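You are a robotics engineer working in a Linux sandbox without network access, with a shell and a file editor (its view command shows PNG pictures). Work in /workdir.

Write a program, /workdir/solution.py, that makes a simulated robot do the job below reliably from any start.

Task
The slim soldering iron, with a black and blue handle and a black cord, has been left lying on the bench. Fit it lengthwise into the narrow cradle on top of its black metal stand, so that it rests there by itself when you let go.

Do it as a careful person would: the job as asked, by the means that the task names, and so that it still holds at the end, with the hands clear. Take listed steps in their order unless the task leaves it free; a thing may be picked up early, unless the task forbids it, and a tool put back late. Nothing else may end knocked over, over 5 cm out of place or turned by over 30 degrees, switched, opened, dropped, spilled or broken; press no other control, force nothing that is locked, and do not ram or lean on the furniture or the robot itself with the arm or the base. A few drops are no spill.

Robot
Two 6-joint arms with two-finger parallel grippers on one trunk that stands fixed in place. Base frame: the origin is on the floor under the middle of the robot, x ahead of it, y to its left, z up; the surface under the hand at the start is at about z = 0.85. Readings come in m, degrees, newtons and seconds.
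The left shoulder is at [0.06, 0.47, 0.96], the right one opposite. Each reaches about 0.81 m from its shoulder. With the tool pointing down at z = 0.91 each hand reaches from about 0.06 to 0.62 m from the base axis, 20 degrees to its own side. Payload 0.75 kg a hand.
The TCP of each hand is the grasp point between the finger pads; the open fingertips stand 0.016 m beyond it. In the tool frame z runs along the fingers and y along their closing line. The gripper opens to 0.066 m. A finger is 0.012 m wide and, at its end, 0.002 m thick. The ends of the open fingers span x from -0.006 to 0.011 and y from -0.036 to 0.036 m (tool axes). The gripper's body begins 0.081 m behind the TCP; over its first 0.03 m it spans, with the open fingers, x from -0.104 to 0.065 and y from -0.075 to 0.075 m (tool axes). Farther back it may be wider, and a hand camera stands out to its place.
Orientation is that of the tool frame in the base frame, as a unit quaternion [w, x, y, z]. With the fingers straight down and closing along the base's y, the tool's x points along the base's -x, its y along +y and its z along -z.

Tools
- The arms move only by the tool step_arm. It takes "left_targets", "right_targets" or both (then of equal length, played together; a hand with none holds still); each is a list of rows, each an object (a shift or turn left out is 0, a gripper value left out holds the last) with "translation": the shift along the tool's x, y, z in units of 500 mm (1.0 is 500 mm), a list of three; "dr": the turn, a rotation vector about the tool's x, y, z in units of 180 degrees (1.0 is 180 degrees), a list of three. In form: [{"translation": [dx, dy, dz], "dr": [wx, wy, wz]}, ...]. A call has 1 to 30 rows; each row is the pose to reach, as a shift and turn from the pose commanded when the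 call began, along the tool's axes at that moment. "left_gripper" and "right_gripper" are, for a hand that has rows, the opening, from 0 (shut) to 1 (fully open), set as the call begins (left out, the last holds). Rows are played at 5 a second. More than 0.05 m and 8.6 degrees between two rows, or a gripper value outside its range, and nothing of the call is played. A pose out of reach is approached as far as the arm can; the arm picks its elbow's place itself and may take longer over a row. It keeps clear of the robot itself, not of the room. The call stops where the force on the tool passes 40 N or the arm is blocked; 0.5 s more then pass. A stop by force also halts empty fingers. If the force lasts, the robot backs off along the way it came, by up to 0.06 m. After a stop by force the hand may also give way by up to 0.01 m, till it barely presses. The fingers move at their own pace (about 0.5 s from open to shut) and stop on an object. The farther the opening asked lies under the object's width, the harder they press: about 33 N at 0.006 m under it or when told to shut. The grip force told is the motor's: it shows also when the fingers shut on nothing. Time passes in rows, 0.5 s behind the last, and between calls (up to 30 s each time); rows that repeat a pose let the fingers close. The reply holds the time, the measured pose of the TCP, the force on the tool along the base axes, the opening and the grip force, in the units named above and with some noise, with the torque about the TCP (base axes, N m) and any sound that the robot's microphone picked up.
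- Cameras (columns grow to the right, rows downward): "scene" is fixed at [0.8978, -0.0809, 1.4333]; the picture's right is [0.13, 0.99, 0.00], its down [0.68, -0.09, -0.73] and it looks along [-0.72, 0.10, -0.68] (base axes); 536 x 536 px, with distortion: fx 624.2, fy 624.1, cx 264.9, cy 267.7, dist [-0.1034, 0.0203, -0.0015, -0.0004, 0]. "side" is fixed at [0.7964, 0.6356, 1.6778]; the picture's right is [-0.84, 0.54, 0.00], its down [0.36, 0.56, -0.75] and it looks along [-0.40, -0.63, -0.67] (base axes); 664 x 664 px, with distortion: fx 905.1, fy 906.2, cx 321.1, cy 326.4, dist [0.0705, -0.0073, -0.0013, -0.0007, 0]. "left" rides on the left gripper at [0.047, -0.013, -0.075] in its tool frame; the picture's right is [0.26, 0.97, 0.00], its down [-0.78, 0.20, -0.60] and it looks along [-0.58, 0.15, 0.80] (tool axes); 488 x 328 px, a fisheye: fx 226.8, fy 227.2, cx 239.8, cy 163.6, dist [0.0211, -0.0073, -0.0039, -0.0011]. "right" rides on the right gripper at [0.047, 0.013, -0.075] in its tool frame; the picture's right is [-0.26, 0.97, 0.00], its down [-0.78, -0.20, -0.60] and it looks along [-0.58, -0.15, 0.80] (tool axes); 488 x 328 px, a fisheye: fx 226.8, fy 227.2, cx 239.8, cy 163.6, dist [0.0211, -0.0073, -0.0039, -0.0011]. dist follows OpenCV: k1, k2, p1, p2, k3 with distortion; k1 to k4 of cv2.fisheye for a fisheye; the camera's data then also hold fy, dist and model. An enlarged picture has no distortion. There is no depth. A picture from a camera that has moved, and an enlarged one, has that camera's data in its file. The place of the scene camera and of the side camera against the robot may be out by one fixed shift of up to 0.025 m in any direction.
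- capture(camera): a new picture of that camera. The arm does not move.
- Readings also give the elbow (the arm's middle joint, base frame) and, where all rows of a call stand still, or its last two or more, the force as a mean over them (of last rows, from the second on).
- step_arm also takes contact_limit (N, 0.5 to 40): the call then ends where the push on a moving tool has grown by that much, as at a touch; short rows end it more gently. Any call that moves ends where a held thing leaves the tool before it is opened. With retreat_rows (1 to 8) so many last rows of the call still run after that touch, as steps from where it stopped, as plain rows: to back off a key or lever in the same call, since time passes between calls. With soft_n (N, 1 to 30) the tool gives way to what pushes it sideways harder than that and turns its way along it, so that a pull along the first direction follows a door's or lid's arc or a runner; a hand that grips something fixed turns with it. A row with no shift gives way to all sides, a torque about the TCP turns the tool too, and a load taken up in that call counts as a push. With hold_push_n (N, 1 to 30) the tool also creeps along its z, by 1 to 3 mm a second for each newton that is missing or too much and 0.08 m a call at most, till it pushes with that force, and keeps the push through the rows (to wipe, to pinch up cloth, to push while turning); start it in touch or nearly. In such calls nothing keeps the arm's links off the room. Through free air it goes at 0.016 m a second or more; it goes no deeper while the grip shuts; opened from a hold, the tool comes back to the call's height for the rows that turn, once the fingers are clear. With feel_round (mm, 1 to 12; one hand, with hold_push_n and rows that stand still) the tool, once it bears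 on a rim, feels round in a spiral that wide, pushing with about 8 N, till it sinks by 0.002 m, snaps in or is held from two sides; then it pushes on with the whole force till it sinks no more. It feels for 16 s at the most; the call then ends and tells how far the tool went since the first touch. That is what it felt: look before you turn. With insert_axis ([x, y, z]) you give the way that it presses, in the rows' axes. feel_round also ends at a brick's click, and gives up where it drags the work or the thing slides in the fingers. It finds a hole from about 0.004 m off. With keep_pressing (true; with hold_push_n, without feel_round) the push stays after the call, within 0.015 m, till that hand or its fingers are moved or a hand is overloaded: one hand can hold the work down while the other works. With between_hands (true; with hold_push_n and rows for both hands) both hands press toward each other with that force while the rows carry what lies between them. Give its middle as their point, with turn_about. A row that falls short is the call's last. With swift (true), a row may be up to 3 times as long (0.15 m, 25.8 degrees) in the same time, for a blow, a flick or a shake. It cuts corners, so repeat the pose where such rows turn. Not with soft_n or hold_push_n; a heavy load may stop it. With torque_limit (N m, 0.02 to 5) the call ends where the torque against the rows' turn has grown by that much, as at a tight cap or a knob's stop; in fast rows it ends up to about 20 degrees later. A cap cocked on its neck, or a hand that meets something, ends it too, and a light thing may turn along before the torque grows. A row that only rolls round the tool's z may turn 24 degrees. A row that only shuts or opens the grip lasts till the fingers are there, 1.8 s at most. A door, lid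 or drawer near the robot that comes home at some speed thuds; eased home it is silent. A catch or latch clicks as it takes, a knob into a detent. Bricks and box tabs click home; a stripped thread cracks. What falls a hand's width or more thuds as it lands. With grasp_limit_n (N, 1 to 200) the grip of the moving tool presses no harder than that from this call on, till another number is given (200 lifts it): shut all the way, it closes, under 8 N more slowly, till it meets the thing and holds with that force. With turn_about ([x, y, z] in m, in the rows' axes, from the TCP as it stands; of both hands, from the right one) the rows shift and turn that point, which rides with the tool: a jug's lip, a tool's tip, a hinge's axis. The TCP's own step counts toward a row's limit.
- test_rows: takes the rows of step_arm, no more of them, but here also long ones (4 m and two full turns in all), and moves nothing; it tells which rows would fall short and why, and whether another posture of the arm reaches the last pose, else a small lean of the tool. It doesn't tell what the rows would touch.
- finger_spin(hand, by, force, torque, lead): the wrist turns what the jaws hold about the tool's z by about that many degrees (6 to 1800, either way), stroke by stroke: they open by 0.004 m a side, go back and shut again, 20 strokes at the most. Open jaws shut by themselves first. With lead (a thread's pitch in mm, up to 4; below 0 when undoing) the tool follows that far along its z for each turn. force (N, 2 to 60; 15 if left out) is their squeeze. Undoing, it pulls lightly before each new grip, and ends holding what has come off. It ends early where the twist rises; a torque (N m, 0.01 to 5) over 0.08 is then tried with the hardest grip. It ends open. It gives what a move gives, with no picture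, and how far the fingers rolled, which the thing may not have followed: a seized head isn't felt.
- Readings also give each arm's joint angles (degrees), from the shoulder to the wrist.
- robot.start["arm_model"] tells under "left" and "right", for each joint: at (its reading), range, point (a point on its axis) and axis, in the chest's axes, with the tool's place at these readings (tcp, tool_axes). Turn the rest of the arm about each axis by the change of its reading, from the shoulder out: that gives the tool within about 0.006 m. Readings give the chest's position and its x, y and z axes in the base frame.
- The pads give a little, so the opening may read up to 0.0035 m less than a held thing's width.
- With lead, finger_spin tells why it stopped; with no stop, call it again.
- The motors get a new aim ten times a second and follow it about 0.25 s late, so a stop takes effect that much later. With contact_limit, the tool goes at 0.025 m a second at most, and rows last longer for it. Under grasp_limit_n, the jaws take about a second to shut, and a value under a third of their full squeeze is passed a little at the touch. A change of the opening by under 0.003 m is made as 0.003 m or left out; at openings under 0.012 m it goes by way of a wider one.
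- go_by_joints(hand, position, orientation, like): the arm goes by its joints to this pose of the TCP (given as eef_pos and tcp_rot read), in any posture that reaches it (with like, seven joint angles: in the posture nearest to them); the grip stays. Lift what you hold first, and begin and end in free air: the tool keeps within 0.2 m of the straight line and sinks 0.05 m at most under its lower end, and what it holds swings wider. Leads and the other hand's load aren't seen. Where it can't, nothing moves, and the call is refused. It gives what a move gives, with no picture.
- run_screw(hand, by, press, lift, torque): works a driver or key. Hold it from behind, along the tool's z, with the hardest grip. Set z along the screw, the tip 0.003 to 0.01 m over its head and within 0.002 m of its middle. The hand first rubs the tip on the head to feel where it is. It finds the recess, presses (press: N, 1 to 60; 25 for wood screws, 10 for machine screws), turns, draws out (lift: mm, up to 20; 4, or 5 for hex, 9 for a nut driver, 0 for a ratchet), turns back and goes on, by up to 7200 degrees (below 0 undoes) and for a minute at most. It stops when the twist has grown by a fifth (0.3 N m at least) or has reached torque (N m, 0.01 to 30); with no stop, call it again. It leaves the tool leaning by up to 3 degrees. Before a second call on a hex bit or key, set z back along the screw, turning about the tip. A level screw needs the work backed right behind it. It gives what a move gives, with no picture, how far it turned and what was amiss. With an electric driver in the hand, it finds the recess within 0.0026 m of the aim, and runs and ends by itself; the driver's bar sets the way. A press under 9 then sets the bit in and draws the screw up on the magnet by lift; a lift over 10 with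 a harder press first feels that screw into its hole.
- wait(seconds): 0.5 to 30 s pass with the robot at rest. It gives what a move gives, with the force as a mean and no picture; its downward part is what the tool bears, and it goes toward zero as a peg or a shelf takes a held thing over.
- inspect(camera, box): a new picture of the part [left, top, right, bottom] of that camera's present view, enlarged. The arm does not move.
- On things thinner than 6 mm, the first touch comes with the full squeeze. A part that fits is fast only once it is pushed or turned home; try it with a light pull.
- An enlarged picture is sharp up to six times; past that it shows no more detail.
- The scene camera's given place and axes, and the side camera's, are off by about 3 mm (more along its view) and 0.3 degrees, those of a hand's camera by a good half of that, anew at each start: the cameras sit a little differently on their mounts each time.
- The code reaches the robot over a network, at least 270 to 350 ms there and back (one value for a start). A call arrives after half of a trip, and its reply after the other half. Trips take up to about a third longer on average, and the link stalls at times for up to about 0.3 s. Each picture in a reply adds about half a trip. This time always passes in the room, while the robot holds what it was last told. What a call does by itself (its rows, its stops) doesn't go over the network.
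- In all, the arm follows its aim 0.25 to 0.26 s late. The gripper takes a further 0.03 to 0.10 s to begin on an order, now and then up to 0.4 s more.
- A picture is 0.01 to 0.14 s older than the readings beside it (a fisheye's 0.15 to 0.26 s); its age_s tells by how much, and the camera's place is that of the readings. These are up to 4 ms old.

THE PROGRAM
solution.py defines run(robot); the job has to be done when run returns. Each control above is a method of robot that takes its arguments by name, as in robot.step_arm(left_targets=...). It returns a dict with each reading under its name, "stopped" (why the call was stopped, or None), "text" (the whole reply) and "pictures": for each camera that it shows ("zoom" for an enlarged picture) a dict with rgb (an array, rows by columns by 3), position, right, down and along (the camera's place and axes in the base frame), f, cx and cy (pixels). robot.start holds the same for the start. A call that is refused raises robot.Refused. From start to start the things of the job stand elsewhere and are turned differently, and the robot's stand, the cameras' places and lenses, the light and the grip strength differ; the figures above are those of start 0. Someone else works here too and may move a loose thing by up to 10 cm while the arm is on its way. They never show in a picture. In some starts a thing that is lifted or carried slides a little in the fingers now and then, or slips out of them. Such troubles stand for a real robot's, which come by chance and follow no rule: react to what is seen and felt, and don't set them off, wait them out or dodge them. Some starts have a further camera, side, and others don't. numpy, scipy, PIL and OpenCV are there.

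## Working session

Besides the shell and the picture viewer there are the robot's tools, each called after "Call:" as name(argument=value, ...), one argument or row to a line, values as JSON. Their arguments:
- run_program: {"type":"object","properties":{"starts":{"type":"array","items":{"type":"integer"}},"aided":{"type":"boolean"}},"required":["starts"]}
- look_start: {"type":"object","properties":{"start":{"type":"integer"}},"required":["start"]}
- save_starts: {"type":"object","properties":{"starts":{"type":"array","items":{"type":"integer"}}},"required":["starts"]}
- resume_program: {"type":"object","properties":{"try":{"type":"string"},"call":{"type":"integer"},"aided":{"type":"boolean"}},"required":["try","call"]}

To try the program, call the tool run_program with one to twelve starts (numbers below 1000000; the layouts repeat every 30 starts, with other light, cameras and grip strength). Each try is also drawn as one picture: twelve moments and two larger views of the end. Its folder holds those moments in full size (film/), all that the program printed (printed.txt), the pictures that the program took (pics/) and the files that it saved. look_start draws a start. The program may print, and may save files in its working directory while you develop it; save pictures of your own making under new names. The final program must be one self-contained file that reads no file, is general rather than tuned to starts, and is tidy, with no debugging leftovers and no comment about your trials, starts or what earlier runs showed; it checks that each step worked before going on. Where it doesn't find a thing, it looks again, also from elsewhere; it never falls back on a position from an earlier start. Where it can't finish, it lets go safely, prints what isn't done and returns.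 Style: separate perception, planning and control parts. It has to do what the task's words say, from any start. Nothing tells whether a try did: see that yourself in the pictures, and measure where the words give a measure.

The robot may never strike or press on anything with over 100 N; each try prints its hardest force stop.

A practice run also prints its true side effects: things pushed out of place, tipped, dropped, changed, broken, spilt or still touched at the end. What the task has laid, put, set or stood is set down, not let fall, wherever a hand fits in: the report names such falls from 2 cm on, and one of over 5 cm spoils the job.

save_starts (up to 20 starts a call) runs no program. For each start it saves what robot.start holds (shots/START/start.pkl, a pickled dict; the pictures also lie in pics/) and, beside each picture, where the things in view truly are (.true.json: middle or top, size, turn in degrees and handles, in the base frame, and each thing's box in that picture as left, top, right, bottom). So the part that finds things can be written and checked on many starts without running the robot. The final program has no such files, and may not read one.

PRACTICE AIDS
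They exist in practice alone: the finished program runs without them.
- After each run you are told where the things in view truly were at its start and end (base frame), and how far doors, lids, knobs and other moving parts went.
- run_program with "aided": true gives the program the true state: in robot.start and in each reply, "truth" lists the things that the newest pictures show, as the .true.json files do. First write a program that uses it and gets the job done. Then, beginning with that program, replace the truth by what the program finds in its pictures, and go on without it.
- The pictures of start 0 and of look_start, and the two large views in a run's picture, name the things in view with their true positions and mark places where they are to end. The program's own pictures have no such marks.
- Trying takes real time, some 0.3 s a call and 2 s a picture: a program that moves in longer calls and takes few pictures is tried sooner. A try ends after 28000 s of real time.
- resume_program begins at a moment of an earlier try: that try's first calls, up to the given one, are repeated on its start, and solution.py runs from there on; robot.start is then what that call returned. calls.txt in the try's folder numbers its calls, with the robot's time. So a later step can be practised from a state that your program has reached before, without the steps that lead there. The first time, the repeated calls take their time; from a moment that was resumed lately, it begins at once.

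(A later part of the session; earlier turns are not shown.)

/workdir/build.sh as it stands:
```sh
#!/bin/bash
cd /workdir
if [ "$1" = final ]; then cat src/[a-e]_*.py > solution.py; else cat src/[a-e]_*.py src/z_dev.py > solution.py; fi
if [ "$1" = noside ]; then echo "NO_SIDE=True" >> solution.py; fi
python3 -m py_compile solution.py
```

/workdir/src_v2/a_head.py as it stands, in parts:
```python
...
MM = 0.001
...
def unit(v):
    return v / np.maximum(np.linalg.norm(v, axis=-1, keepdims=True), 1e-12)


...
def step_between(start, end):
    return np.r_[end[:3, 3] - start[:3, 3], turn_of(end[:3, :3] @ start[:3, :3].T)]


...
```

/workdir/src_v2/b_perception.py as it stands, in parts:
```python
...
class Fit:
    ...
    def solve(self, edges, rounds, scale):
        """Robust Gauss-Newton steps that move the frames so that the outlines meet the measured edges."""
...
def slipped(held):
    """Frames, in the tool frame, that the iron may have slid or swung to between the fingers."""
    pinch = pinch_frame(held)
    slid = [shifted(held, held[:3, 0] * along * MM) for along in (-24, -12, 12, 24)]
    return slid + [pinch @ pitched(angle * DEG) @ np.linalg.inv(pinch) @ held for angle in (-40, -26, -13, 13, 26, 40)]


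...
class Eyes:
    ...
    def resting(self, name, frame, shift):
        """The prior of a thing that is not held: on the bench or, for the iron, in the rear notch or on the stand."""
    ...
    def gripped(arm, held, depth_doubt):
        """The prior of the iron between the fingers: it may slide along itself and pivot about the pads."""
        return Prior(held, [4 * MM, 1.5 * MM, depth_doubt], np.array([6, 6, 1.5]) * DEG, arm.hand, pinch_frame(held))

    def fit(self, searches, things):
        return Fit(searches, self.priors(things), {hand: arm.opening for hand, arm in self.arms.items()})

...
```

```bash
cd /workdir && sed -n 331,620p src/b_perception.py; cat src/z_dev.py
```

```text
                rows[:, own] = np.c_[outline.normals, (slope * (points - points.mean(0))).sum(1), outline.kind != STEEL]
                gap = (offsets + ((outline.pixels - pixels) * outline.normals).sum(1)) / outline.density
                gap -= rows[:, own] @ bias[k]
                if scale is not None:
                    weight = weight / (1 + (gap / np.maximum(scale, 0.5 / outline.density)) ** 2)
                matrix += rows.T @ (rows * weight[:, None])
                vector += rows.T @ (gap * weight)
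            step = np.linalg.solve(matrix, vector)
            self.frames = {name: nudged(self.frames[name], step[self.slots[name]]) for name in names}
            bias += step[6 * len(names):].reshape(-1, 4)
        self.covariance = np.linalg.inv(matrix)

    def cameras_showing(self, name):
        return {view.camera for view, thing in self.pairs if thing == name}

    def quality(self, name, camera=None):
        """How well the thing matches in its best view, or in that camera's (0 to 2)."""
        return max((self.support[view, thing] + self.detail[view, thing] for view, thing in self.pairs
                    if thing == name and camera in (None, view.camera)), default=0.0)

    def relative(self, name, other):
        return np.linalg.inv(self.frames[other]) @ self.frames[name]

    def doubt(self, name, other, frame):
        """Deviations, at a frame's origin and along its axes, of where one body lies against the other."""
        rows = np.zeros((3, len(self.covariance)))
        for moved, sign in ((name, 1), (other, -1)):
            rows[:, self.slots[moved]] = sign * frame[:3, :3].T @ carried((frame - self.frames[moved])[:3, 3])[:3]
        return np.sqrt(np.diag(rows @ self.covariance @ rows.T))


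SEARCH_AREA = ((0.2, 0.85), (-0.6, 0.6))


def find_candidates(view, carrier, name, count):
    """Search a top view of the bench for a thing; gives the best few (score, frame), best first."""
    cell, pad = 2.2 * MM, 70
    shape, camera = SHAPES[name], carrier @ view.mount
    height = Iron.LYING_HEIGHT if name == "iron" else 0.0
    level = BENCH_Z + 8 * MM
    xs, ys = (np.arange(low - pad * cell, high + pad * cell, cell) for low, high in SEARCH_AREA)
    grid = np.stack([*np.meshgrid(xs, ys), np.full((len(ys), len(xs)), level)], -1)
    pixels = view.project(camera, grid)
    valid = view.contains(pixels) & ((grid - camera[:3, 3]) @ camera[:3, 2] > 0)
    steps = step_maps({kind: sample(image, pixels) for kind, image in view.maps.items()}, valid.astype(np.float32), 1.2)
    size = (len(xs) - 2 * pad, len(ys) - 2 * pad)
    centre = np.array([np.mean(SEARCH_AREA[0]), np.mean(SEARCH_AREA[1]), level])
    eye = centre + 0.8 * unit(camera[:3, 3] - centre)
    template_camera = pose(Rotation.align_vectors([centre - eye], [UP])[0].as_matrix(), eye)
    found = []
    for yaw in np.arange(0, 360, 4) * DEG:
        frame = flat_pose(centre[0], centre[1], BENCH_Z + height, yaw)
        outline = Outline(view, template_camera, shape, frame, [(frame, shape.solids)])
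        use = np.flatnonzero((outline.kind != STEEL) & (outline.points[:, 2] < BENCH_Z + 20 * MM))
        use = use[::max(1, len(use) // 60)]
        flat, beside = (eye + (points - eye) * ((level - eye[2]) / (points[:, 2:] - eye[2]))
                        for points in (outline.points[use], outline.points[use] + MM * outline.across[use]))
        run = np.cross(outline.points[use] - eye, outline.across[use])
        normals = np.cross(run, outline.points[use] - eye)[:, :2]
        normals *= np.sign((normals * (beside - flat)[:, :2]).sum(1))[:, None]
        scores = match_scores(steps, (flat - centre)[:, :2] / cell + pad, normals, outline.kind[use], size)
        for _ in range(2):
            _, score, _, (u, v) = cv2.minMaxLoc(scores)
            found.append((score, flat_pose(xs[pad + u], ys[pad + v], BENCH_Z + height, yaw)))
            cv2.circle(scores, (u, v), 20, 0, -1)
    best = []
    for score, frame in sorted(found, key=lambda item: -item[0]):
        if len(best) < count and all(np.linalg.norm(frame[:3, 3] - other[:3, 3]) > 0.02 or
                                     abs(wrap(heading(frame) - heading(other))) > 25 * DEG for _, other in best):
            best.append((score, frame))
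    return best


def pinch_frame(held):
    """Where the fingers pinch the iron, in the tool frame: x along the iron, z toward the hand."""
    frame = axis_frame(held, -UP)
    return shifted(frame, -frame[0, 3] / max(abs(frame[0, 0]), 0.3) * np.sign(frame[0, 0]) * frame[:3, 0])


def slipped(held):
    """Frames, in the tool frame, that the iron may have slid or swung to between the fingers."""
    pinch = pinch_frame(held)
    slid = [shifted(held, held[:3, 0] * along * MM) for along in (-24, -12, 12, 24)]
    return slid + [pinch @ pitched(angle * DEG) @ np.linalg.inv(pinch) @ held for angle in (-40, -26, -13, 13, 26, 40)]


def cradled(stand):
    """Frames that the iron may have in the rear notch: level or tipped, and slid back more or less."""
    notch = cradle_frame(stand, -Stand.FORK_X)
    return [notch @ pitched(-angle * DEG) @ pose(np.eye(3), [Stand.FORK_X + along * MM, 0, 0])
            for angle, along in ((2, 0), (12, -5), (10, -25), (22, -12), (22, -35), (34, -25))]


class Eyes:
    """Keeps the frames of the things and corrects those of the fixed cameras and the hands.

    All frames refer to the fixed cameras, levelled on the bench; what these are out against the
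    robot becomes part of each hand's error.
    """
    PIVOT = pose(np.eye(3), [np.mean(SEARCH_AREA[0]), np.mean(SEARCH_AREA[1]), BENCH_Z])

    def __init__(self, robot, arms):
        self.robot, self.arms = robot, arms
        pictures = robot.start["pictures"]
        self.overviews = {name: View(name, pictures[name], self.PIVOT) for name in FIXED_CAMERAS if name in pictures}
        self.cameras = {name: self.PIVOT for name in self.overviews}
        self.levelled = set()
        self.things = {}

    def view(self, camera, region=None):
        carrier = self.arms[camera].reading if camera in HANDS else self.PIVOT
        if region is None:
            return View(camera, self.robot.capture(camera=camera)["pictures"][camera], carrier)
        return View(camera, self.robot.inspect(camera=camera, box=region)["pictures"]["zoom"], carrier)

    def close_up(self, camera, centre, radius):
        """An enlarged view of a ball from a fixed camera, or None where the camera does not cover it."""
        whole = self.overviews[camera]
        frame = self.cameras[camera] @ whole.mount
        pixel = whole.project(frame, centre[None])[0]
        size = min(whole.width, whole.height)
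        half = int(np.clip(radius * whole.picture["f"] / np.linalg.norm(centre - frame[:3, 3]), size / 12, size / 2))
        if not whole.contains(pixel, margin=-half / 3):
            return None
        u, v = np.clip(pixel, half, [whole.width - half, whole.height - half]).astype(int).tolist()
        return self.view(camera, [u - half, v - half, u + half, v + half])

    def priors(self, things):
        """Priors of the cameras and the hands, followed by the given ones of the things."""
        priors = {name: Prior(frame, *((1 * MM, 0.1 * DEG) if name in self.levelled else (15 * MM, 0.3 * DEG)))
                  for name, frame in self.cameras.items()}
        priors.update({hand: Prior(arm.frame, *arm.doubt()) for hand, arm in self.arms.items()})
        return {**priors, **things}

    def resting(self, name, frame, shift):
        """The prior of a thing that is not held: on the bench or, for the iron, in the rear notch or on the stand."""
        if name == "stand":
            return Prior(flat_pose(*frame[:2, 3], BENCH_Z, heading(frame)), [shift, shift, 0.3 * MM],
                         np.array([0.15, 0.15, 6]) * DEG)
        stand = self.things.get("stand")
        if stand is not None and gap_to_stand(apply(frame, IRON_AXIS), stand).min() < 15 * MM:
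            along, (_, rear) = seat_errors(frame, cradle_frame(stand))
            if abs(along) > 50 * MM or np.abs(rear).max() > 5 * MM:
                return Prior(frame, min(shift, 8 * MM), 6 * DEG)
            return Prior(shifted(np.linalg.inv(stand) @ frame, -np.r_[0, rear]), np.array([8, 1.2, 0.8]) * MM,
                         np.array([6, 8, 4]) * DEG, "stand", cradle_frame(np.eye(4), -Stand.FORK_X))
        level = flat_pose(*frame[:2, 3], BENCH_Z + Iron.LYING_HEIGHT, heading(frame))
        return Prior(level @ pitched(2 * DEG), [shift, shift, 1.5 * MM], np.array([3, 3, 8]) * DEG)

    @staticmethod
    def gripped(arm, held, depth_doubt):
        """The prior of the iron between the fingers: it may slide along itself and pivot about the pads."""
        return Prior(held, [4 * MM, 1.5 * MM, depth_doubt], np.array([6, 6, 1.5]) * DEG, arm.hand, pinch_frame(held))

    def fit(self, searches, things):
        return Fit(searches, self.priors(things), {hand: arm.opening for hand, arm in self.arms.items()})

    def find(self, name, view):
        """Search a whole view for a thing and check the candidates up close; True if it was found."""
        carrier = self.arms[view.camera].frame if view.camera in HANDS else self.cameras[view.camera]
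        candidates = [frame for score, frame in find_candidates(view, carrier, name, 6) if score > 0.3]
        shape, others = SHAPES[name], {}
        if name == "iron" and "stand" in self.things:
            others["stand"] = self.resting("stand", self.things["stand"], 1 * MM)
            candidates[2:2] = cradled(self.things["stand"])
        for _ in range(4):
            if not candidates:
                break
            centre = apply(candidates[0], shape.MIDDLE)
            near = [np.linalg.norm(apply(frame, shape.MIDDLE) - centre) < 0.06 for frame in candidates]
            close = view if view.camera in HANDS else self.close_up(view.camera, centre, shape.RADIUS + 0.035)
            fits = [self.fit([(close, name, 15 * MM, 6 * DEG)], {**others, name: self.resting(name, frame, 0.03)})
                    for frame in itertools.compress(candidates, near) if close is not None]
            best = max(fits, key=lambda fit: fit.quality(name), default=None)
            if best is not None and best.quality(name) > Fit.SURE:
                self.things[name] = best.frames[name]
                if view.camera in self.cameras and view.camera not in self.levelled:
                    self.cameras[view.camera] = best.frames[view.camera]
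                    self.levelled.add(view.camera)
                return True
            candidates = [frame for frame, tried in zip(candidates, near) if not tried]
        return False

    def refresh_overviews(self):
        self.overviews = {camera: self.view(camera) for camera in self.overviews}

    def find_from_fixed_cameras(self, name):
        self.refresh_overviews()
        return any(self.find(name, view) for view in self.overviews.values())

    def align_cameras(self):
        """Make the fixed cameras agree on both things."""
        self.levelled = set()
        searches = []
        for camera, (name, frame) in itertools.product(self.cameras, self.things.items()):
            view = self.close_up(camera, apply(frame, SHAPES[name].MIDDLE), SHAPES[name].RADIUS + 0.03)
            if view is not None:
                searches.append((view, name, 30 * MM, 2 * DEG))
        fit = self.fit(searches, {name: self.resting(name, frame, 0.01) for name, frame in self.things.items()})
        for view, name in fit.pairs:
            self.cameras[view.camera], self.things[name] = fit.frames[view.camera], fit.frames[name]
            self.levelled.add(view.camera)

    def track(self, names):
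        """Check things with the fixed cameras and search for any that has been moved; gives those not seen."""
        fit = self.look(names)
        return [name for name in names if fit.quality(name) < Fit.SURE and not self.find_from_fixed_cameras(name)]

    def look(self, names, arm=None, swing=4 * DEG):
        """Measure the named things, and the hand against them, near where they are believed to be."""
        held = arm is not None and arm.held is not None
        if held:
            self.things["iron"] = arm.frame @ arm.held
        searches = self.searches(names, arm, swing)
        things = {name: self.resting(name, frame, (2 if arm is None else 6) * MM) for name, frame in self.things.items()}
        if held:
            things["iron"] = self.gripped(arm, arm.held, np.hypot(arm.depth_doubt, 0.4 * MM))
        fit = self.fit(searches, things)
        moved = [name for name in names if things[name].parent is None and fit.cameras_showing(name) - set(HANDS)
                 and apart(self.things[name], fit.frames[name]) > 4 * MM]
        if moved:
            things.update({name: self.resting(name, fit.frames[name], 0.02) for name in moved})
            fit = self.fit(searches, things)
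        if held and (arm.hand not in fit.cameras_showing("iron") or fit.quality("iron", arm.hand) < Fit.SURE):
            own = [search for search in searches if search[0].camera == arm.hand]
            trials = [self.fit(own, {**things, "iron": self.gripped(arm, guess, 3 * MM)}) for guess in slipped(arm.held)]
            best = max([fit] + trials, key=lambda trial: trial.quality("iron", arm.hand))
            fit = self.fit(searches, {**things, "iron": self.gripped(arm, best.relative("iron", arm.hand), 3 * MM)})
        for name in names:
            if fit.cameras_showing(name):
                self.things[name] = fit.frames[name]
        if arm is not None:
            placed = [name for name in names if arm.hand in fit.cameras_showing(name) and not (held and name == "iron")]
            if placed or held and len(fit.cameras_showing("iron")) > 1:
                arm.correct(fit.frames[arm.hand])
                for other in self.arms.values():
                    other.borrow_error(arm)
            if held and fit.cameras_showing("iron"):
                arm.held = fit.relative("iron", arm.hand)
                arm.depth_doubt = fit.doubt("iron", arm.hand, fit.frames[arm.hand] @ pinch_frame(arm.held))[2]
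                self.things["iron"] = arm.frame @ arm.held
        return fit

    def searches(self, names, arm, swing):
        """Take pictures of the named things; gives what to search for in each, and how widely."""
        held = arm is not None and arm.held is not None
        ends = np.vstack([apply(self.things[name], SHAPES[name].MIDDLE + side * np.array([0.08, 0, 0]))
                          for name in names for side in (-1, 1)])
        centre = (ends.min(0) + ends.max(0)) / 2
        radius = np.linalg.norm(ends - centre, axis=1).max() + 0.02
        shift, spin = (0.0, 0.0) if arm is None else arm.doubt()
        searches = []
        for camera in self.cameras:
            view = self.close_up(camera, centre, radius)
            for name in names if view is not None else ():
                loose = held and name == "iron"
                searches.append((view, name, 15 * MM + 2 * shift * loose, swing + 2 * spin * loose))
        if arm is not None:
            view = self.view(arm.hand)
            for name in names:
                loose = not (held and name == "iron")
                searches.append((view, name, 10 * MM + (2 * shift + 0.2 * spin) * loose, swing + spin * loose))
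        return searches

    def bare_bench(self):
        """A test for points: is the bench there bare wood, apart from thin things such as the iron and its cord?"""
        cell = 4 * MM
        xs, ys = (np.arange(low, high, cell) for low, high in SEARCH_AREA)
        grid = np.stack([*np.meshgrid(xs, ys), np.full((len(ys), len(xs)), BENCH_Z)], -1)
        wood = np.zeros(grid.shape[:2], bool)
        for camera, view in self.overviews.items():
            pixels = view.project(self.cameras[camera] @ view.mount, grid)
            wood |= view.contains(pixels) & (sample(view.wood.astype(np.float32), pixels) > 0.5)
        wood = cv2.morphologyEx(wood.astype(np.uint8), cv2.MORPH_CLOSE, np.ones((9, 9)))

        def is_bare(points):
            cells = (points[..., :2] - [xs[0], ys[0]]) / cell
            u, v = np.clip(cells, 0, [len(xs) - 1, len(ys) - 1]).astype(int).T
            return wood[v, u] > 0
        return is_bare


# ---- development wrapper ----
import pickle, time, traceback
np.set_printoptions(precision=1, suppress=True, linewidth=220)
_log = open('log.txt', 'w'); _truth = {}; _n = [0]; _job = []
def P(*a): print(*a, file=_log, flush=True)
def true_frames(things):
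    T={t['name']:t for t in things};o={}
    if 'iron cradle' in T:
        c=T['iron cradle'];o['stand']=flat_pose(c['top'][0],c['top'][1],c['top'][2]-.036,c['yaw']*DEG)
    if 'soldering iron' in T:
        i=T['soldering iron'];R=turn(UP*i['yaw']*DEG)@turn([0,i['tilt']*DEG,0]);o['iron']=pose(R,np.array(i['centre'])-R[:,0]*.016)
    return o
def brief(f): return f'{f[:3,3]*1e3} y{heading(f)/DEG:.1f} t{np.arcsin(f[2,0])/DEG:.1f}'
class Spy:
    def __init__(s, r): s.r=r; s.start=r.start; s.Refused=r.Refused; s.n=0; s.t=0
    def __getattr__(s, k):
        def call(**a):
            o=getattr(s.r,k)(**a); s.n+=1; s.t=o.get('time_s',s.t)
            if 'truth' in o: _truth.update(true_frames(o['truth']))
            if o.get('stopped') or 'sound' in o['text'] or 'short' in o['text']:
                P('  !! call',s.n,k,o.get('stopped'),[l[:200] for l in o['text'].split('\n') if 'sound' in l or 'short' in l])
            return o
        return call
_fit=Eyes.fit
def fit_(self, searches, things):
    f=_fit(self, searches, things); _n[0]+=1
    pickle.dump(([(v.camera,v.picture,v.mount,n,r,s) for v,n,r,s in searches],{k:(p.expected,p.deviation,p.parent,p.about) for k,p in f.priors.items()},{h:a.opening for h,a in self.arms.items()},f.frames,dict(_truth)),open(f'fit{_n[0]:03d}.pkl','wb'))
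    P(f' fit{_n[0]} c{self.robot.n} t{self.robot.t:.0f}',' '.join(f"{v.camera[:2]}.{n[:2]}{'=' if (v,n) in f.pairs else 'x'}{f.support.get((v,n),0):.2f}/{f.detail.get((v,n),0):.2f}" for v,n,_,_ in searches))
    return f
Eyes.fit=fit_
_look=Eyes.look
def look_(self, names, arm=None, *a):
    f=_look(self,names,arm,*a); o='     iron '+brief(self.things['iron'])
    if arm is not None:
        o+=f' err {arm.error[:3]*1e3}{arm.error[3:]/DEG} w {arm.opening*1e3:.1f}'
        h=np.linalg.inv(arm.frame)@self.things['iron']; k=-h[0,3]/h[0,0]; q=h[:3,3]+k*h[:3,0]
        o+=f' station {k*1e3:.1f} y {q[1]*1e3:.1f} depth {16-q[2]*1e3:.1f} pitch {np.arcsin(-h[2,0])/DEG:.1f} skew {np.arcsin(h[1,0])/DEG:.1f} dd {arm.depth_doubt*1e3:.1f}'
    if 'stand' in names:
        a,fk=seat_errors(self.things['iron'],cradle_frame(self.things['stand'])); o+=f'\n     seat {a*1e3:.1f} y{fk[:,0]*1e3} z{fk[:,1]*1e3} sd{f.doubt("iron","stand",axis_frame(self.things["iron"]))*1e3} stand {brief(self.things["stand"])}'
        if len(_truth)==2: a,fk=seat_errors(_truth['iron'],cradle_frame(_truth['stand'])); o+=f' TRUE {a*1e3:.1f} y{fk[:,0]*1e3} z{(_truth["iron"][2,3]+_truth["iron"][2,0]*.016-.8933)*1e3:.1f} st{heading(_truth["stand"])/DEG:.0f}'
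    elif 'iron' in _truth: o+=' TRUE '+brief(_truth['iron'])
    P(o); return f
Eyes.look=look_
def gdesc(g):
    z=g[:3,2]; roll=np.arctan2(z[1],-z[2]); return f'f{np.sign(g[0,0]):.0f} p{-np.arcsin(z[0])/DEG:.0f} r{roll/DEG:.0f}'
_plan=plan_move
def plan_move(*a,**k):
    t=time.process_time(); m=_plan(*a,**k)
    P('PLAN',m and (m.arm.hand,f'cost {m.cost:.1f} {gdesc(m.grasp)}',m.goal is not None and brief(m.goal)),f'{time.process_time()-t:.1f}s'); return m
ARM_KEYS=('lead','error','corrected_at','borrowed','held','depth_doubt')
Job.robot=property(lambda j:j.eyes.robot)
def save_job(j):
    pickle.dump(dict(start=dict(j.robot.start),arms={h:{k:getattr(a,k) for k in ARM_KEYS} for h,a in j.arms.items()},eyes={k:getattr(j.eyes,k) for k in ('cameras','levelled','things')},job={k:getattr(j,k) for k in ('attempts','pickup')}),open(f'job{j.robot.n:03d}.pkl','wb'))
def load_job(robot,path):
    d=pickle.load(open(path,'rb')); now=robot.start
    robot.start={**d['start'],**{k:v for k,v in now.items() if k!='pictures'}}
    j=Job(robot)
    for h,a in j.arms.items(): a.__dict__.update(d['arms'][h])
    j.eyes.__dict__.update(d['eyes']); j.__dict__.update(d['job']); return j
def trace(cls,name):
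    g=getattr(cls,name)
    def w(self,*a,**k):
        if name in ('seat','let_go','set_down','pick'): save_job(self)
        P(f'> {name} c{self.robot.n}')
        try: r=g(self,*a,**k)
        except Setback: raise
        except Exception: P(traceback.format_exc()); raise
        if r is not None: P(f'< {name} {r if not isinstance(r,np.ndarray) else ""}')
        return r
    setattr(cls,name,w)
for _k in ('pick','seat','set_down','let_go','level','survey','search_with_hands','put_back','put_aside','put_straight_down','go_over_stand','recover','do'):
    if hasattr(Job,_k): trace(Job,_k)
_follow=Arm.follow
def follow_(self,frames,*a,**k):
    b=self.frame; w=step_between(b,frames[-1])
    try: _follow(self,frames,*a,**k)
    finally:
        d=step_between(frames[-1],self.frame)
        P(f'       {self.hand[0]} go{len(frames)} {w[:3]*1e3} {np.linalg.norm(w[3:])/DEG:.1f} off {d[:3]*1e3} {np.linalg.norm(d[3:])/DEG:.1f} F{np.round(self.state[self.hand+"_ft_force"]).astype(int)} el {self.state[self.hand+"_joint angles"][3]:.0f} wr {self.state[self.hand+"_joint angles"][6]:.0f}')
Arm.follow=follow_
_si=Setback.__init__
def si_(self,*a): P('SETBACK',*a); _si(self,*a)
Setback.__init__=si_
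_run=run
NO_SIDE=False
def run(robot):
    if NO_SIDE: robot.start['pictures'].pop('side',None)
    try: _run(Spy(robot))
    except Exception: P(traceback.format_exc()); raise
```

```bash
cd /workdir && ./build.sh final && wc -l solution.py && awk '{ if (length($0)>120) print FILENAME": "FNR": "length($0) }' solution.py; grep -n "open(\|pickle\|truth\|print(" solution.py; python3 - <<'E'
import ast,re,collections
s=open('/workdir/solution.py').read()
t=ast.parse(s)
defs=set()
for n in ast.walk(t):
    if isinstance(n,(ast.FunctionDef,ast.ClassDef)): defs.add(n.name)
    if isinstance(n,ast.Assign):
        for x in n.targets:
            for y in ast.walk(x):
                if isinstance(y,ast.Name): defs.add(y.id)
                if isinstance(y,ast.Attribute): defs.add(y.attr)
for d in sorted(defs):
    if len(re.findall(r'\b'+d+r'\b',s))<2: print('unused',d)
E
```

```text
1570 solution.py
solution.py: 803: 121
solution.py: 814: 121
solution.py: 895: 124
solution.py: 928: 124
1331:                print(f"Starting over: {setback}.")
1570:    print("The iron rests in its cradle." if problem is None else f"Not done: {problem}.")
unused FORK_TOP
unused clearance
```

```bash
cd /workdir && sed -n '803p;814p;895p;928p' solution.py && grep -n "FORK_TOP\|clearance" *.py src/*.py | grep -v "^solution"
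```

```text
        things = {name: self.resting(name, frame, (2 if arm is None else 6) * MM) for name, frame in self.things.items()}
            trials = [self.fit(own, {**things, "iron": self.gripped(arm, guess, 3 * MM)}) for guess in slipped(arm.held)]
        slope = np.arcsin(unit(line)[..., 2]) - np.arctan2(self.upper * np.sin(bend), self.fore + self.upper * np.cos(bend))
            angles = angles + np.linalg.solve(rows.T @ rows + 10 * np.eye(6), rows.T @ (step_between(tool, goal) * weights))
src/a_head.py:112:    def clearance(self, points):
src/a_head.py:135:    FORK_TOP = 52.6 * MM
```

```bash
cd /workdir && python3 - <<'E'
def sub(f,a,b):
    s=open(f).read(); assert s.count(a)==1,(f,a,s.count(a)); open(f,'w').write(s.replace(a,b))
sub('src/a_head.py','''
    def clearance(self, points):
        return (points @ self.planes[:, :3].T + self.planes[:, 3]).max(-1)
''','')
sub('src/a_head.py','    FORK_TOP = 52.6 * MM\n','')
sub('src/b_perception.py','''        things = {name: self.resting(name, frame, (2 if arm is None else 6) * MM) for name, frame in self.things.items()}
''','''        shift = (2 if arm is None else 6) * MM
        things = {name: self.resting(name, frame, shift) for name, frame in self.things.items()}
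''')
sub('src/b_perception.py','''            trials = [self.fit(own, {**things, "iron": self.gripped(arm, guess, 3 * MM)}) for guess in slipped(arm.held)]
''','''            trials = [self.fit(own, {**things, "iron": self.gripped(arm, guess, 3 * MM)})
                      for guess in slipped(arm.held)]
''')
sub('src/c_planning.py','''        slope = np.arcsin(unit(line)[..., 2]) - np.arctan2(self.upper * np.sin(bend), self.fore + self.upper * np.cos(bend))
''','''        slope = np.arcsin(unit(line)[..., 2])
        slope -= np.arctan2(self.upper * np.sin(bend), self.fore + self.upper * np.cos(bend))
''')
sub('src/c_planning.py','''            angles = angles + np.linalg.solve(rows.T @ rows + 10 * np.eye(6), rows.T @ (step_between(tool, goal) * weights))
''','''            gap = step_between(tool, goal) * weights
            angles = angles + np.linalg.solve(rows.T @ rows + 10 * np.eye(6), rows.T @ gap)
''')
E
./build.sh final; awk '{ if (length($0)>120) print FILENAME": "FNR": "length($0) }' solution.py; cp solution.py solution_v3.py; rm -rf src_v3; cp -r src src_v3
```

```text
(no output)
```

Call:
run_program(
  starts=[40021,51003,62016,73028,84039,95051,106074,217105,328108,439139,550140,661172],
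)

```text
start 40021: the program ran to its end; ended at 175 s after 104 calls; force stops 0; side effects: none; picture: runs/035_start40021/film.png
truly, at the start (base frame, m): soldering iron middle [0.628, 0.104, 0.859], turned -51.0 degrees; iron cradle top [0.53, -0.036, 0.886], turned -90.0 degrees; iron stand middle [0.53, -0.067, 0.876], turned -90.0 degrees; new carbon filter middle [0.44, -0.338, 0.856], turned 0.0 degrees; scrap tin middle [0.4, 0.4, 0.87], turned -90.0 degrees; probe cable middle [0.689, -0.178, 0.852]; reset button middle [0.665, 0.283, 0.867], slid to -0.0 (shut 0.0, open 0.002)
truly, at the end (base frame, m): soldering iron middle [0.53, -0.047, 0.895], turned -92.0 degrees; iron cradle top [0.53, -0.035, 0.886], turned -90.0 degrees; scrap tin middle [0.4, 0.4, 0.87], turned -90.0 degrees; new carbon filter middle [0.44, -0.338, 0.856], turned 0.0 degrees; iron stand middle [0.53, -0.066, 0.876], turned -90.0 degrees; reset button middle [0.665, 0.283, 0.867], slid to -0.0 (shut 0.0, open 0.002); pliers middle [0.681, -0.373, 0.858], turned 0.0 degrees; pulled capacitor middle [0.646, 0.468, 0.855], turned 105.0 degrees; board power switch middle [0.666, 0.433, 0.873], slid to 0.0 (shut 0.0, open 0.005); cross screwdriver middle [0.69, -0.425, 0.865], turned 0.0 degrees; pulled capacitor middle [0.66, 0.499, 0.855], turned -56.0 degrees
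truly, parts that move: reset button slides from 0 (shut) to 2 (open) mm: -0 at the start, -0 to -0 on the way, -0 at the end; board power switch slides from 0 (shut) to 5 (open) mm: 0 at the start, 0 to 0 on the way, 0 at the end
The iron rests in its cradle.

start 51003: the program ran to its end; ended at 195 s after 114 calls; force stops 0; side effects: none; picture: runs/035_start51003/film.png
truly, at the start (base frame, m): soldering iron middle [0.515, 0.051, 0.858], turned 142.0 degrees; iron cradle top [0.48, -0.136, 0.886], turned -90.0 degrees; scrap tin middle [0.35, 0.3, 0.87], turned -90.0 degrees; iron stand middle [0.48, -0.167, 0.876], turned -90.0 degrees; reset button middle [0.615, 0.183, 0.867], slid to -0.0 (shut 0.0, open 0.002); new carbon filter middle [0.39, -0.438, 0.856], turned 0.0 degrees; probe cable middle [0.638, -0.278, 0.852]; iron cord middle [0.724, 0.036, 0.878]
truly, at the end (base frame, m): soldering iron middle [0.48, -0.148, 0.897], turned -94.0 degrees; iron cradle top [0.481, -0.135, 0.886], turned -91.0 degrees; scrap tin middle [0.35, 0.3, 0.87], turned -90.0 degrees; new carbon filter middle [0.39, -0.438, 0.856], turned 0.0 degrees; iron stand middle [0.481, -0.166, 0.876], turned -91.0 degrees; probe cable middle [0.638, -0.278, 0.852]; reset button middle [0.615, 0.183, 0.867], slid to -0.0 (shut 0.0, open 0.002); pliers middle [0.631, -0.473, 0.858], turned 0.0 degrees; cross screwdriver middle [0.64, -0.525, 0.865], turned 0.0 degrees
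truly, parts that move: reset button slides from 0 (shut) to 2 (open) mm: -0 at the start, -0 to -0 on the way, -0 at the end; temperature dial turns from 0 (shut) to 270 (open) degrees: 0 at the start, 0 to 0 on the way, 0 at the end; board power switch slides from 0 (shut) to 5 (open) mm: 0 at the start, 0 to 0 on the way, 0 at the end
The iron rests in its cradle.

start 62016: the program ran to its end; ended at 278 s after 167 calls; force stops 0; side effects: none; picture: runs/035_start62016/film.png
truly, at the start (base frame, m): soldering iron middle [0.553, 0.086, 0.859], turned 136.0 degrees; iron cradle top [0.48, -0.086, 0.886], turned -90.0 degrees; iron stand middle [0.48, -0.117, 0.876], turned -90.0 degrees; new carbon filter middle [0.39, -0.388, 0.856], turned 0.0 degrees; scrap tin middle [0.35, 0.35, 0.87], turned -90.0 degrees; meter lead middle [0.61, 0.964, 0.854]; pulled capacitor middle [0.61, 0.449, 0.855], turned -56.0 degrees; pulled capacitor middle [0.628, 0.473, 0.855], turned -127.0 degrees; meter probe middle [0.681, 0.913, 0.855], turned 0.0 degrees
truly, at the end (base frame, m): soldering iron middle [0.482, -0.095, 0.895], turned -103.0 degrees; iron cradle top [0.485, -0.082, 0.886], turned -100.0 degrees; scrap tin middle [0.35, 0.35, 0.87], turned -90.0 degrees; new carbon filter middle [0.39, -0.388, 0.856], turned 0.0 degrees; iron stand middle [0.48, -0.113, 0.876], turned -100.0 degrees; pulled capacitor middle [0.596, 0.418, 0.855], turned 105.0 degrees; board power switch middle [0.616, 0.383, 0.873], slid to 0.0 (shut 0.0, open 0.005); pulled capacitor middle [0.61, 0.449, 0.855], turned -56.0 degrees; reset button middle [0.615, 0.233, 0.867], slid to -0.0 (shut 0.0, open 0.002); pliers middle [0.631, -0.423,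 0.858], turned 0.0 degrees; pulled capacitor middle [0.621, 0.423, 0.855], turned 129.0 degrees; cross screwdriver middle [0.64, -0.475, 0.865], turned 0.0 degrees; pulled capacitor middle [0.628, 0.473, 0.855], turned -127.0 degrees; probe cable middle [0.638, -0.228, 0.852]; flux brush middle [0.648, -0.36, 0.86], turned 0.0 degrees; pulled capacitor middle [0.65, 0.425, 0.855], turned -154.0 degrees
truly, parts that move: board power switch slides from 0 (shut) to 5 (open) mm: 0 at the start, 0 to 0 on the way, 0 at the end; reset button slides from 0 (shut) to 2 (open) mm: -0 at the start, -0 to -0 on the way, -0 at the end; top tool unit drawer slides from 0 (shut) to 465 (open) mm: 0 at the start, 0 to 0 on the way, 0 at the end
The iron rests in its cradle.

start 73028: the program ran to its end; ended at 103 s after 61 calls; force stops 0; side effects: none; picture: runs/035_start73028/film.png
truly, at the start (base frame, m): soldering iron middle [0.514, 0.014, 0.859], turned -145.0 degrees; iron cradle top [0.53, -0.136, 0.886], turned -90.0 degrees; scrap tin middle [0.4, 0.3, 0.87], turned -90.0 degrees; iron stand middle [0.53, -0.167, 0.876], turned -90.0 degrees; new carbon filter middle [0.44, -0.438, 0.856], turned 0.0 degrees; probe cable middle [0.688, -0.278, 0.852]
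truly, at the end (base frame, m): soldering iron middle [0.531, -0.151, 0.896], turned -99.0 degrees; iron cradle top [0.533, -0.135, 0.886], turned -96.0 degrees; scrap tin middle [0.4, 0.3, 0.87], turned -90.0 degrees; new carbon filter middle [0.44, -0.438, 0.856], turned 0.0 degrees; iron stand middle [0.53, -0.165, 0.876], turned -96.0 degrees; pliers middle [0.681, -0.473, 0.858], turned 0.0 degrees
The iron rests in its cradle.

start 84039: the program ran to its end; ended at 205 s after 111 calls; force stops 0; side effects: none; picture: runs/035_start84039/film.png
truly, at the start (base frame, m): soldering iron middle [0.59, 0.036, 0.858], turned 50.0 degrees; iron cradle top [0.53, -0.136, 0.886], turned -90.0 degrees; iron stand middle [0.53, -0.167, 0.876], turned -90.0 degrees; new carbon filter middle [0.44, -0.438, 0.856], turned 0.0 degrees; scrap tin middle [0.4, 0.3, 0.87], turned -90.0 degrees; probe cable middle [0.688, -0.278, 0.852]; oscilloscope probe middle [0.776, -0.21, 0.855], turned 0.0 degrees; flux brush middle [0.698, -0.41, 0.86], turned 0.0 degrees
truly, at the end (base frame, m): soldering iron middle [0.531, -0.152, 0.894], turned -87.0 degrees; iron cradle top [0.53, -0.136, 0.886], turned -90.0 degrees; scrap tin middle [0.4, 0.3, 0.87], turned -90.0 degrees; new carbon filter middle [0.44, -0.438, 0.856], turned 0.0 degrees; iron stand middle [0.53, -0.167, 0.876], turned -90.0 degrees; probe cable middle [0.688, -0.278, 0.852]
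truly, parts that move: reset button slides from 0 (shut) to 2 (open) mm: -0 at the start, -0 to -0 on the way, -0 at the end; board power switch slides from 0 (shut) to 5 (open) mm: 0 at the start, 0 to 0 on the way, 0 at the end
The iron rests in its cradle.

start 95051: the program ran to its end; ended at 201 s after 115 calls; force stops 0; side effects: none; picture: runs/035_start95051/film.png
truly, at the start (base frame, m): soldering iron middle [0.606, 0.078, 0.859], turned 172.0 degrees; iron cradle top [0.53, -0.136, 0.886], turned -90.0 degrees; iron stand middle [0.53, -0.167, 0.876], turned -90.0 degrees; meter lead middle [0.66, 0.914, 0.854]; new carbon filter middle [0.44, -0.438, 0.856], turned 0.0 degrees
truly, at the end (base frame, m): soldering iron middle [0.532, -0.148, 0.894], turned -103.0 degrees; iron cradle top [0.535, -0.135, 0.886], turned -100.0 degrees; scrap tin middle [0.4, 0.3, 0.87], turned -90.0 degrees; new carbon filter middle [0.44, -0.438, 0.856], turned 0.0 degrees; iron stand middle [0.529, -0.165, 0.876], turned -100.0 degrees; pulled capacitor middle [0.646, 0.368, 0.855], turned 105.0 degrees; board power switch middle [0.666, 0.333, 0.873], slid to 0.0 (shut 0.0, open 0.005); pulled capacitor middle [0.66, 0.399, 0.855], turned -56.0 degrees; pulled capacitor middle [0.671, 0.373, 0.855], turned 129.0 degrees; pliers middle [0.681, -0.473, 0.858], turned 0.0 degrees; probe cable middle [0.689, -0.278, 0.852]; reset button middle [0.665, 0.183, 0.867], slid to -0.0 (shut 0.0, open 0.002)
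truly, parts that move: board power switch slides from 0 (shut) to 5 (open) mm: 0 at the start, 0 to 0 on the way, 0 at the end; reset button slides from 0 (shut) to 2 (open) mm: -0 at the start, -0 to -0 on the way, -0 at the end
The iron rests in its cradle.

start 106074: the program ran to its end; ended at 114 s after 67 calls; force stops 0; side effects: none; picture: runs/035_start106074/film.png
truly, at the start (base frame, m): soldering iron middle [0.5, 0.146, 0.859], turned -109.0 degrees; iron cradle top [0.48, -0.036, 0.886], turned -90.0 degrees; iron stand middle [0.48, -0.067, 0.876], turned -90.0 degrees; scrap tin middle [0.35, 0.4, 0.87], turned -90.0 degrees; new carbon filter middle [0.39, -0.338, 0.856], turned 0.0 degrees; reset button middle [0.615, 0.283, 0.867], slid to -0.0 (shut 0.0, open 0.002); probe cable middle [0.639, -0.178, 0.852]; iron cord middle [0.722, 0.227, 0.88]; oscilloscope probe middle [0.726, -0.11, 0.855], turned 0.0 degrees; flux brush middle [0.648, -0.31, 0.86], turned 0.0 degrees; circuit board middle [0.717, 0.356, 0.863], turned -90.0 degrees; pliers middle [0.631, -0.373, 0.858], turned 0.0 degrees; soldering mat middle [0.752, 0.071, 0.852], turned -90.0 degrees
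truly, at the end (base frame, m): soldering iron middle [0.483, -0.046, 0.894], turned -96.0 degrees; iron cradle top [0.484, -0.034, 0.886], turned -94.0 degrees; scrap tin middle [0.35, 0.4, 0.87], turned -90.0 degrees; new carbon filter middle [0.39, -0.338, 0.856], turned 0.0 degrees; pliers middle [0.631, -0.373, 0.858], turned 0.0 degrees; reset button middle [0.615, 0.283, 0.867], slid to -0.0 (shut 0.0, open 0.002); iron stand middle [0.482, -0.065, 0.876], turned -94.0 degrees; cross screwdriver middle [0.64, -0.425, 0.865], turned 0.0 degrees; flux brush middle [0.648, -0.31, 0.86], turned 0.0 degrees; probe cable middle [0.639, -0.178, 0.852]
truly, parts that move: reset button slides from 0 (shut) to 2 (open) mm: -0 at the start, -0 to -0 on the way, -0 at the end; board power switch slides from 0 (shut) to 5 (open) mm: 0 at the start, 0 to 0 on the way, 0 at the end
The iron rests in its cradle.

start 217105: the program ran to its end; ended at 175 s after 101 calls; force stops 0; side effects: none; picture: runs/035_start217105/film.png
truly, at the start (base frame, m): soldering iron middle [0.489, 0.078, 0.859], turned -81.0 degrees; iron cradle top [0.48, -0.086, 0.886], turned -90.0 degrees; iron stand middle [0.48, -0.117, 0.876], turned -90.0 degrees; scrap tin middle [0.35, 0.35, 0.87], turned -90.0 degrees; new carbon filter middle [0.39, -0.388, 0.856], turned 0.0 degrees; reset button middle [0.615, 0.233, 0.867], slid to -0.0 (shut 0.0, open 0.002); probe cable middle [0.638, -0.228, 0.852]; iron cord middle [0.705, 0.186, 0.873]; oscilloscope probe middle [0.726, -0.16, 0.855], turned 0.0 degrees
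truly, at the end (base frame, m): soldering iron middle [0.482, -0.097, 0.894], turned -88.0 degrees; iron cradle top [0.482, -0.085, 0.886], turned -90.0 degrees; scrap tin middle [0.35, 0.35, 0.87], turned -90.0 degrees; new carbon filter middle [0.39, -0.388, 0.856], turned 0.0 degrees; iron stand middle [0.482, -0.116, 0.876], turned -90.0 degrees; reset button middle [0.615, 0.233, 0.867], slid to -0.0 (shut 0.0, open 0.002); pliers middle [0.631, -0.423, 0.858], turned 0.0 degrees; cross screwdriver middle [0.64, -0.475, 0.865], turned 0.0 degrees; probe cable middle [0.638, -0.228, 0.852]; flux brush middle [0.648, -0.36, 0.86], turned 0.0 degrees
truly, parts that move: reset button slides from 0 (shut) to 2 (open) mm: -0 at the start, -0 to -0 on the way, -0 at the end
The iron rests in its cradle.

start 328108: the program ran to its end; ended at 363 s after 199 calls; force stops 0; side effects: none; picture: runs/035_start328108/film.png
truly, at the start (base frame, m): soldering iron middle [0.565, 0.131, 0.859], turned -175.0 degrees; iron cradle top [0.48, -0.086, 0.886], turned -90.0 degrees; scrap tin middle [0.35, 0.35, 0.87], turned -90.0 degrees; iron stand middle [0.48, -0.117, 0.876], turned -90.0 degrees; new carbon filter middle [0.39, -0.388, 0.856], turned 0.0 degrees; reset button middle [0.615, 0.233, 0.867], slid to -0.0 (shut 0.0, open 0.002); board power switch middle [0.616, 0.383, 0.873], slid to 0.0 (shut 0.0, open 0.005)
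truly, at the end (base frame, m): soldering iron middle [0.485, -0.095, 0.894], turned -101.0 degrees; iron cradle top [0.488, -0.083, 0.886], turned -99.0 degrees; scrap tin middle [0.35, 0.35, 0.87], turned -90.0 degrees; new carbon filter middle [0.39, -0.388, 0.856], turned 0.0 degrees; iron stand middle [0.483, -0.113, 0.876], turned -99.0 degrees; board power switch middle [0.616, 0.383, 0.873], slid to 0.0 (shut 0.0, open 0.005); pliers middle [0.631, -0.423, 0.858], turned 0.0 degrees; reset button middle [0.615, 0.233, 0.867], slid to -0.0 (shut 0.0, open 0.002); probe cable middle [0.638, -0.228, 0.852]; cross screwdriver middle [0.64, -0.475, 0.865], turned 0.0 degrees; pulled capacitor middle [0.65, 0.425, 0.855], turned -154.0 degrees; pulled capacitor middle [0.648, 0.448, 0.855], turned -178.0 degrees; pulled capacitor middle [0.652, 0.47, 0.855], turned -131.0 degrees
truly, parts that move: reset button slides from 0 (shut) to 2 (open) mm: -0 at the start, -0 to -0 on the way, -0 at the end; board power switch slides from 0 (shut) to 5 (open) mm: 0 at the start, 0 to 0 on the way, 0 at the end
The iron rests in its cradle.

start 439139: the program ran to its end; ended at 194 s after 108 calls; force stops 0; side effects: none; picture: runs/035_start439139/film.png
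truly, at the start (base frame, m): soldering iron middle [0.594, 0.079, 0.859], turned -130.0 degrees; iron cradle top [0.53, -0.086, 0.886], turned -90.0 degrees; iron stand middle [0.53, -0.117, 0.876], turned -90.0 degrees; scrap tin middle [0.4, 0.35, 0.87], turned -90.0 degrees; new carbon filter middle [0.44, -0.388, 0.856], turned 0.0 degrees; reset button middle [0.665, 0.233, 0.867], slid to -0.0 (shut 0.0, open 0.002); probe cable middle [0.689, -0.228, 0.852]
truly, at the end (base frame, m): soldering iron middle [0.533, -0.099, 0.894], turned -98.0 degrees; iron cradle top [0.535, -0.085, 0.886], turned -95.0 degrees; scrap tin middle [0.4, 0.35, 0.87], turned -90.0 degrees; new carbon filter middle [0.44, -0.388, 0.856], turned 0.0 degrees; iron stand middle [0.532, -0.115, 0.876], turned -95.0 degrees; pulled capacitor middle [0.646, 0.418, 0.855], turned 105.0 degrees; board power switch middle [0.666, 0.383, 0.873], slid to 0.0 (shut 0.0, open 0.005); pulled capacitor middle [0.66, 0.449, 0.855], turned -56.0 degrees
truly, parts that move: reset button slides from 0 (shut) to 2 (open) mm: -0 at the start, -0 to -0 on the way, -0 at the end; board power switch slides from 0 (shut) to 5 (open) mm: 0 at the start, 0 to 0 on the way, 0 at the end
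The iron rests in its cradle.

start 550140: the program ran to its end; ended at 185 s after 111 calls; force stops 0; side effects: none; picture: runs/035_start550140/film.png
truly, at the start (base frame, m): soldering iron middle [0.511, 0.036, 0.859], turned -34.0 degrees; iron cradle top [0.48, -0.086, 0.886], turned -90.0 degrees; iron stand middle [0.48, -0.117, 0.876], turned -90.0 degrees; new carbon filter middle [0.39, -0.388, 0.856], turned 0.0 degrees; scrap tin middle [0.35, 0.35, 0.87], turned -90.0 degrees; probe cable middle [0.638, -0.228, 0.852]; reset button middle [0.615, 0.233, 0.867], slid to -0.0 (shut 0.0, open 0.002); oscilloscope probe middle [0.726, -0.16, 0.855], turned 0.0 degrees; flux brush middle [0.648, -0.36, 0.86], turned 0.0 degrees
truly, at the end (base frame, m): soldering iron middle [0.48, -0.098, 0.894], turned -87.0 degrees; iron cradle top [0.48, -0.086, 0.886], turned -90.0 degrees; scrap tin middle [0.35, 0.35, 0.87], turned -90.0 degrees; new carbon filter middle [0.39, -0.388, 0.856], turned 0.0 degrees; iron stand middle [0.48, -0.117, 0.876], turned -90.0 degrees; pliers middle [0.631, -0.423, 0.858], turned 0.0 degrees; reset button middle [0.615, 0.233, 0.867], slid to -0.0 (shut 0.0, open 0.002); cross screwdriver middle [0.64, -0.475, 0.865], turned 0.0 degrees; probe cable middle [0.638, -0.228, 0.852]; flux brush middle [0.648, -0.36, 0.86], turned 0.0 degrees
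truly, parts that move: reset button slides from 0 (shut) to 2 (open) mm: -0 at the start, -0 to -0 on the way, -0 at the end
The iron rests in its cradle.

start 661172: the program ran to its end; ended at 106 s after 68 calls; force stops 0; side effects: none; picture: runs/035_start661172/film.png
truly, at the start (base frame, m): soldering iron middle [0.558, -0.062, 0.859], turned -102.0 degrees; iron cradle top [0.48, -0.086, 0.886], turned -90.0 degrees; scrap tin middle [0.35, 0.35, 0.87], turned -90.0 degrees; iron stand middle [0.48, -0.117, 0.876], turned -90.0 degrees; new carbon filter middle [0.39, -0.388, 0.856], turned 0.0 degrees; iron cord middle [0.723, 0.131, 0.868]
truly, at the end (base frame, m): soldering iron middle [0.482, -0.096, 0.895], turned -96.0 degrees; iron cradle top [0.483, -0.084, 0.886], turned -94.0 degrees; scrap tin middle [0.35, 0.35, 0.87], turned -90.0 degrees; new carbon filter middle [0.39, -0.388, 0.856], turned 0.0 degrees; iron stand middle [0.481, -0.114, 0.876], turned -94.0 degrees; pliers middle [0.631, -0.423, 0.858], turned 0.0 degrees; cross screwdriver middle [0.64, -0.475, 0.865], turned 0.0 degrees; probe cable middle [0.638, -0.228, 0.852]; flux brush middle [0.648, -0.36, 0.86], turned 0.0 degrees
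The iron rests in its cradle.
```

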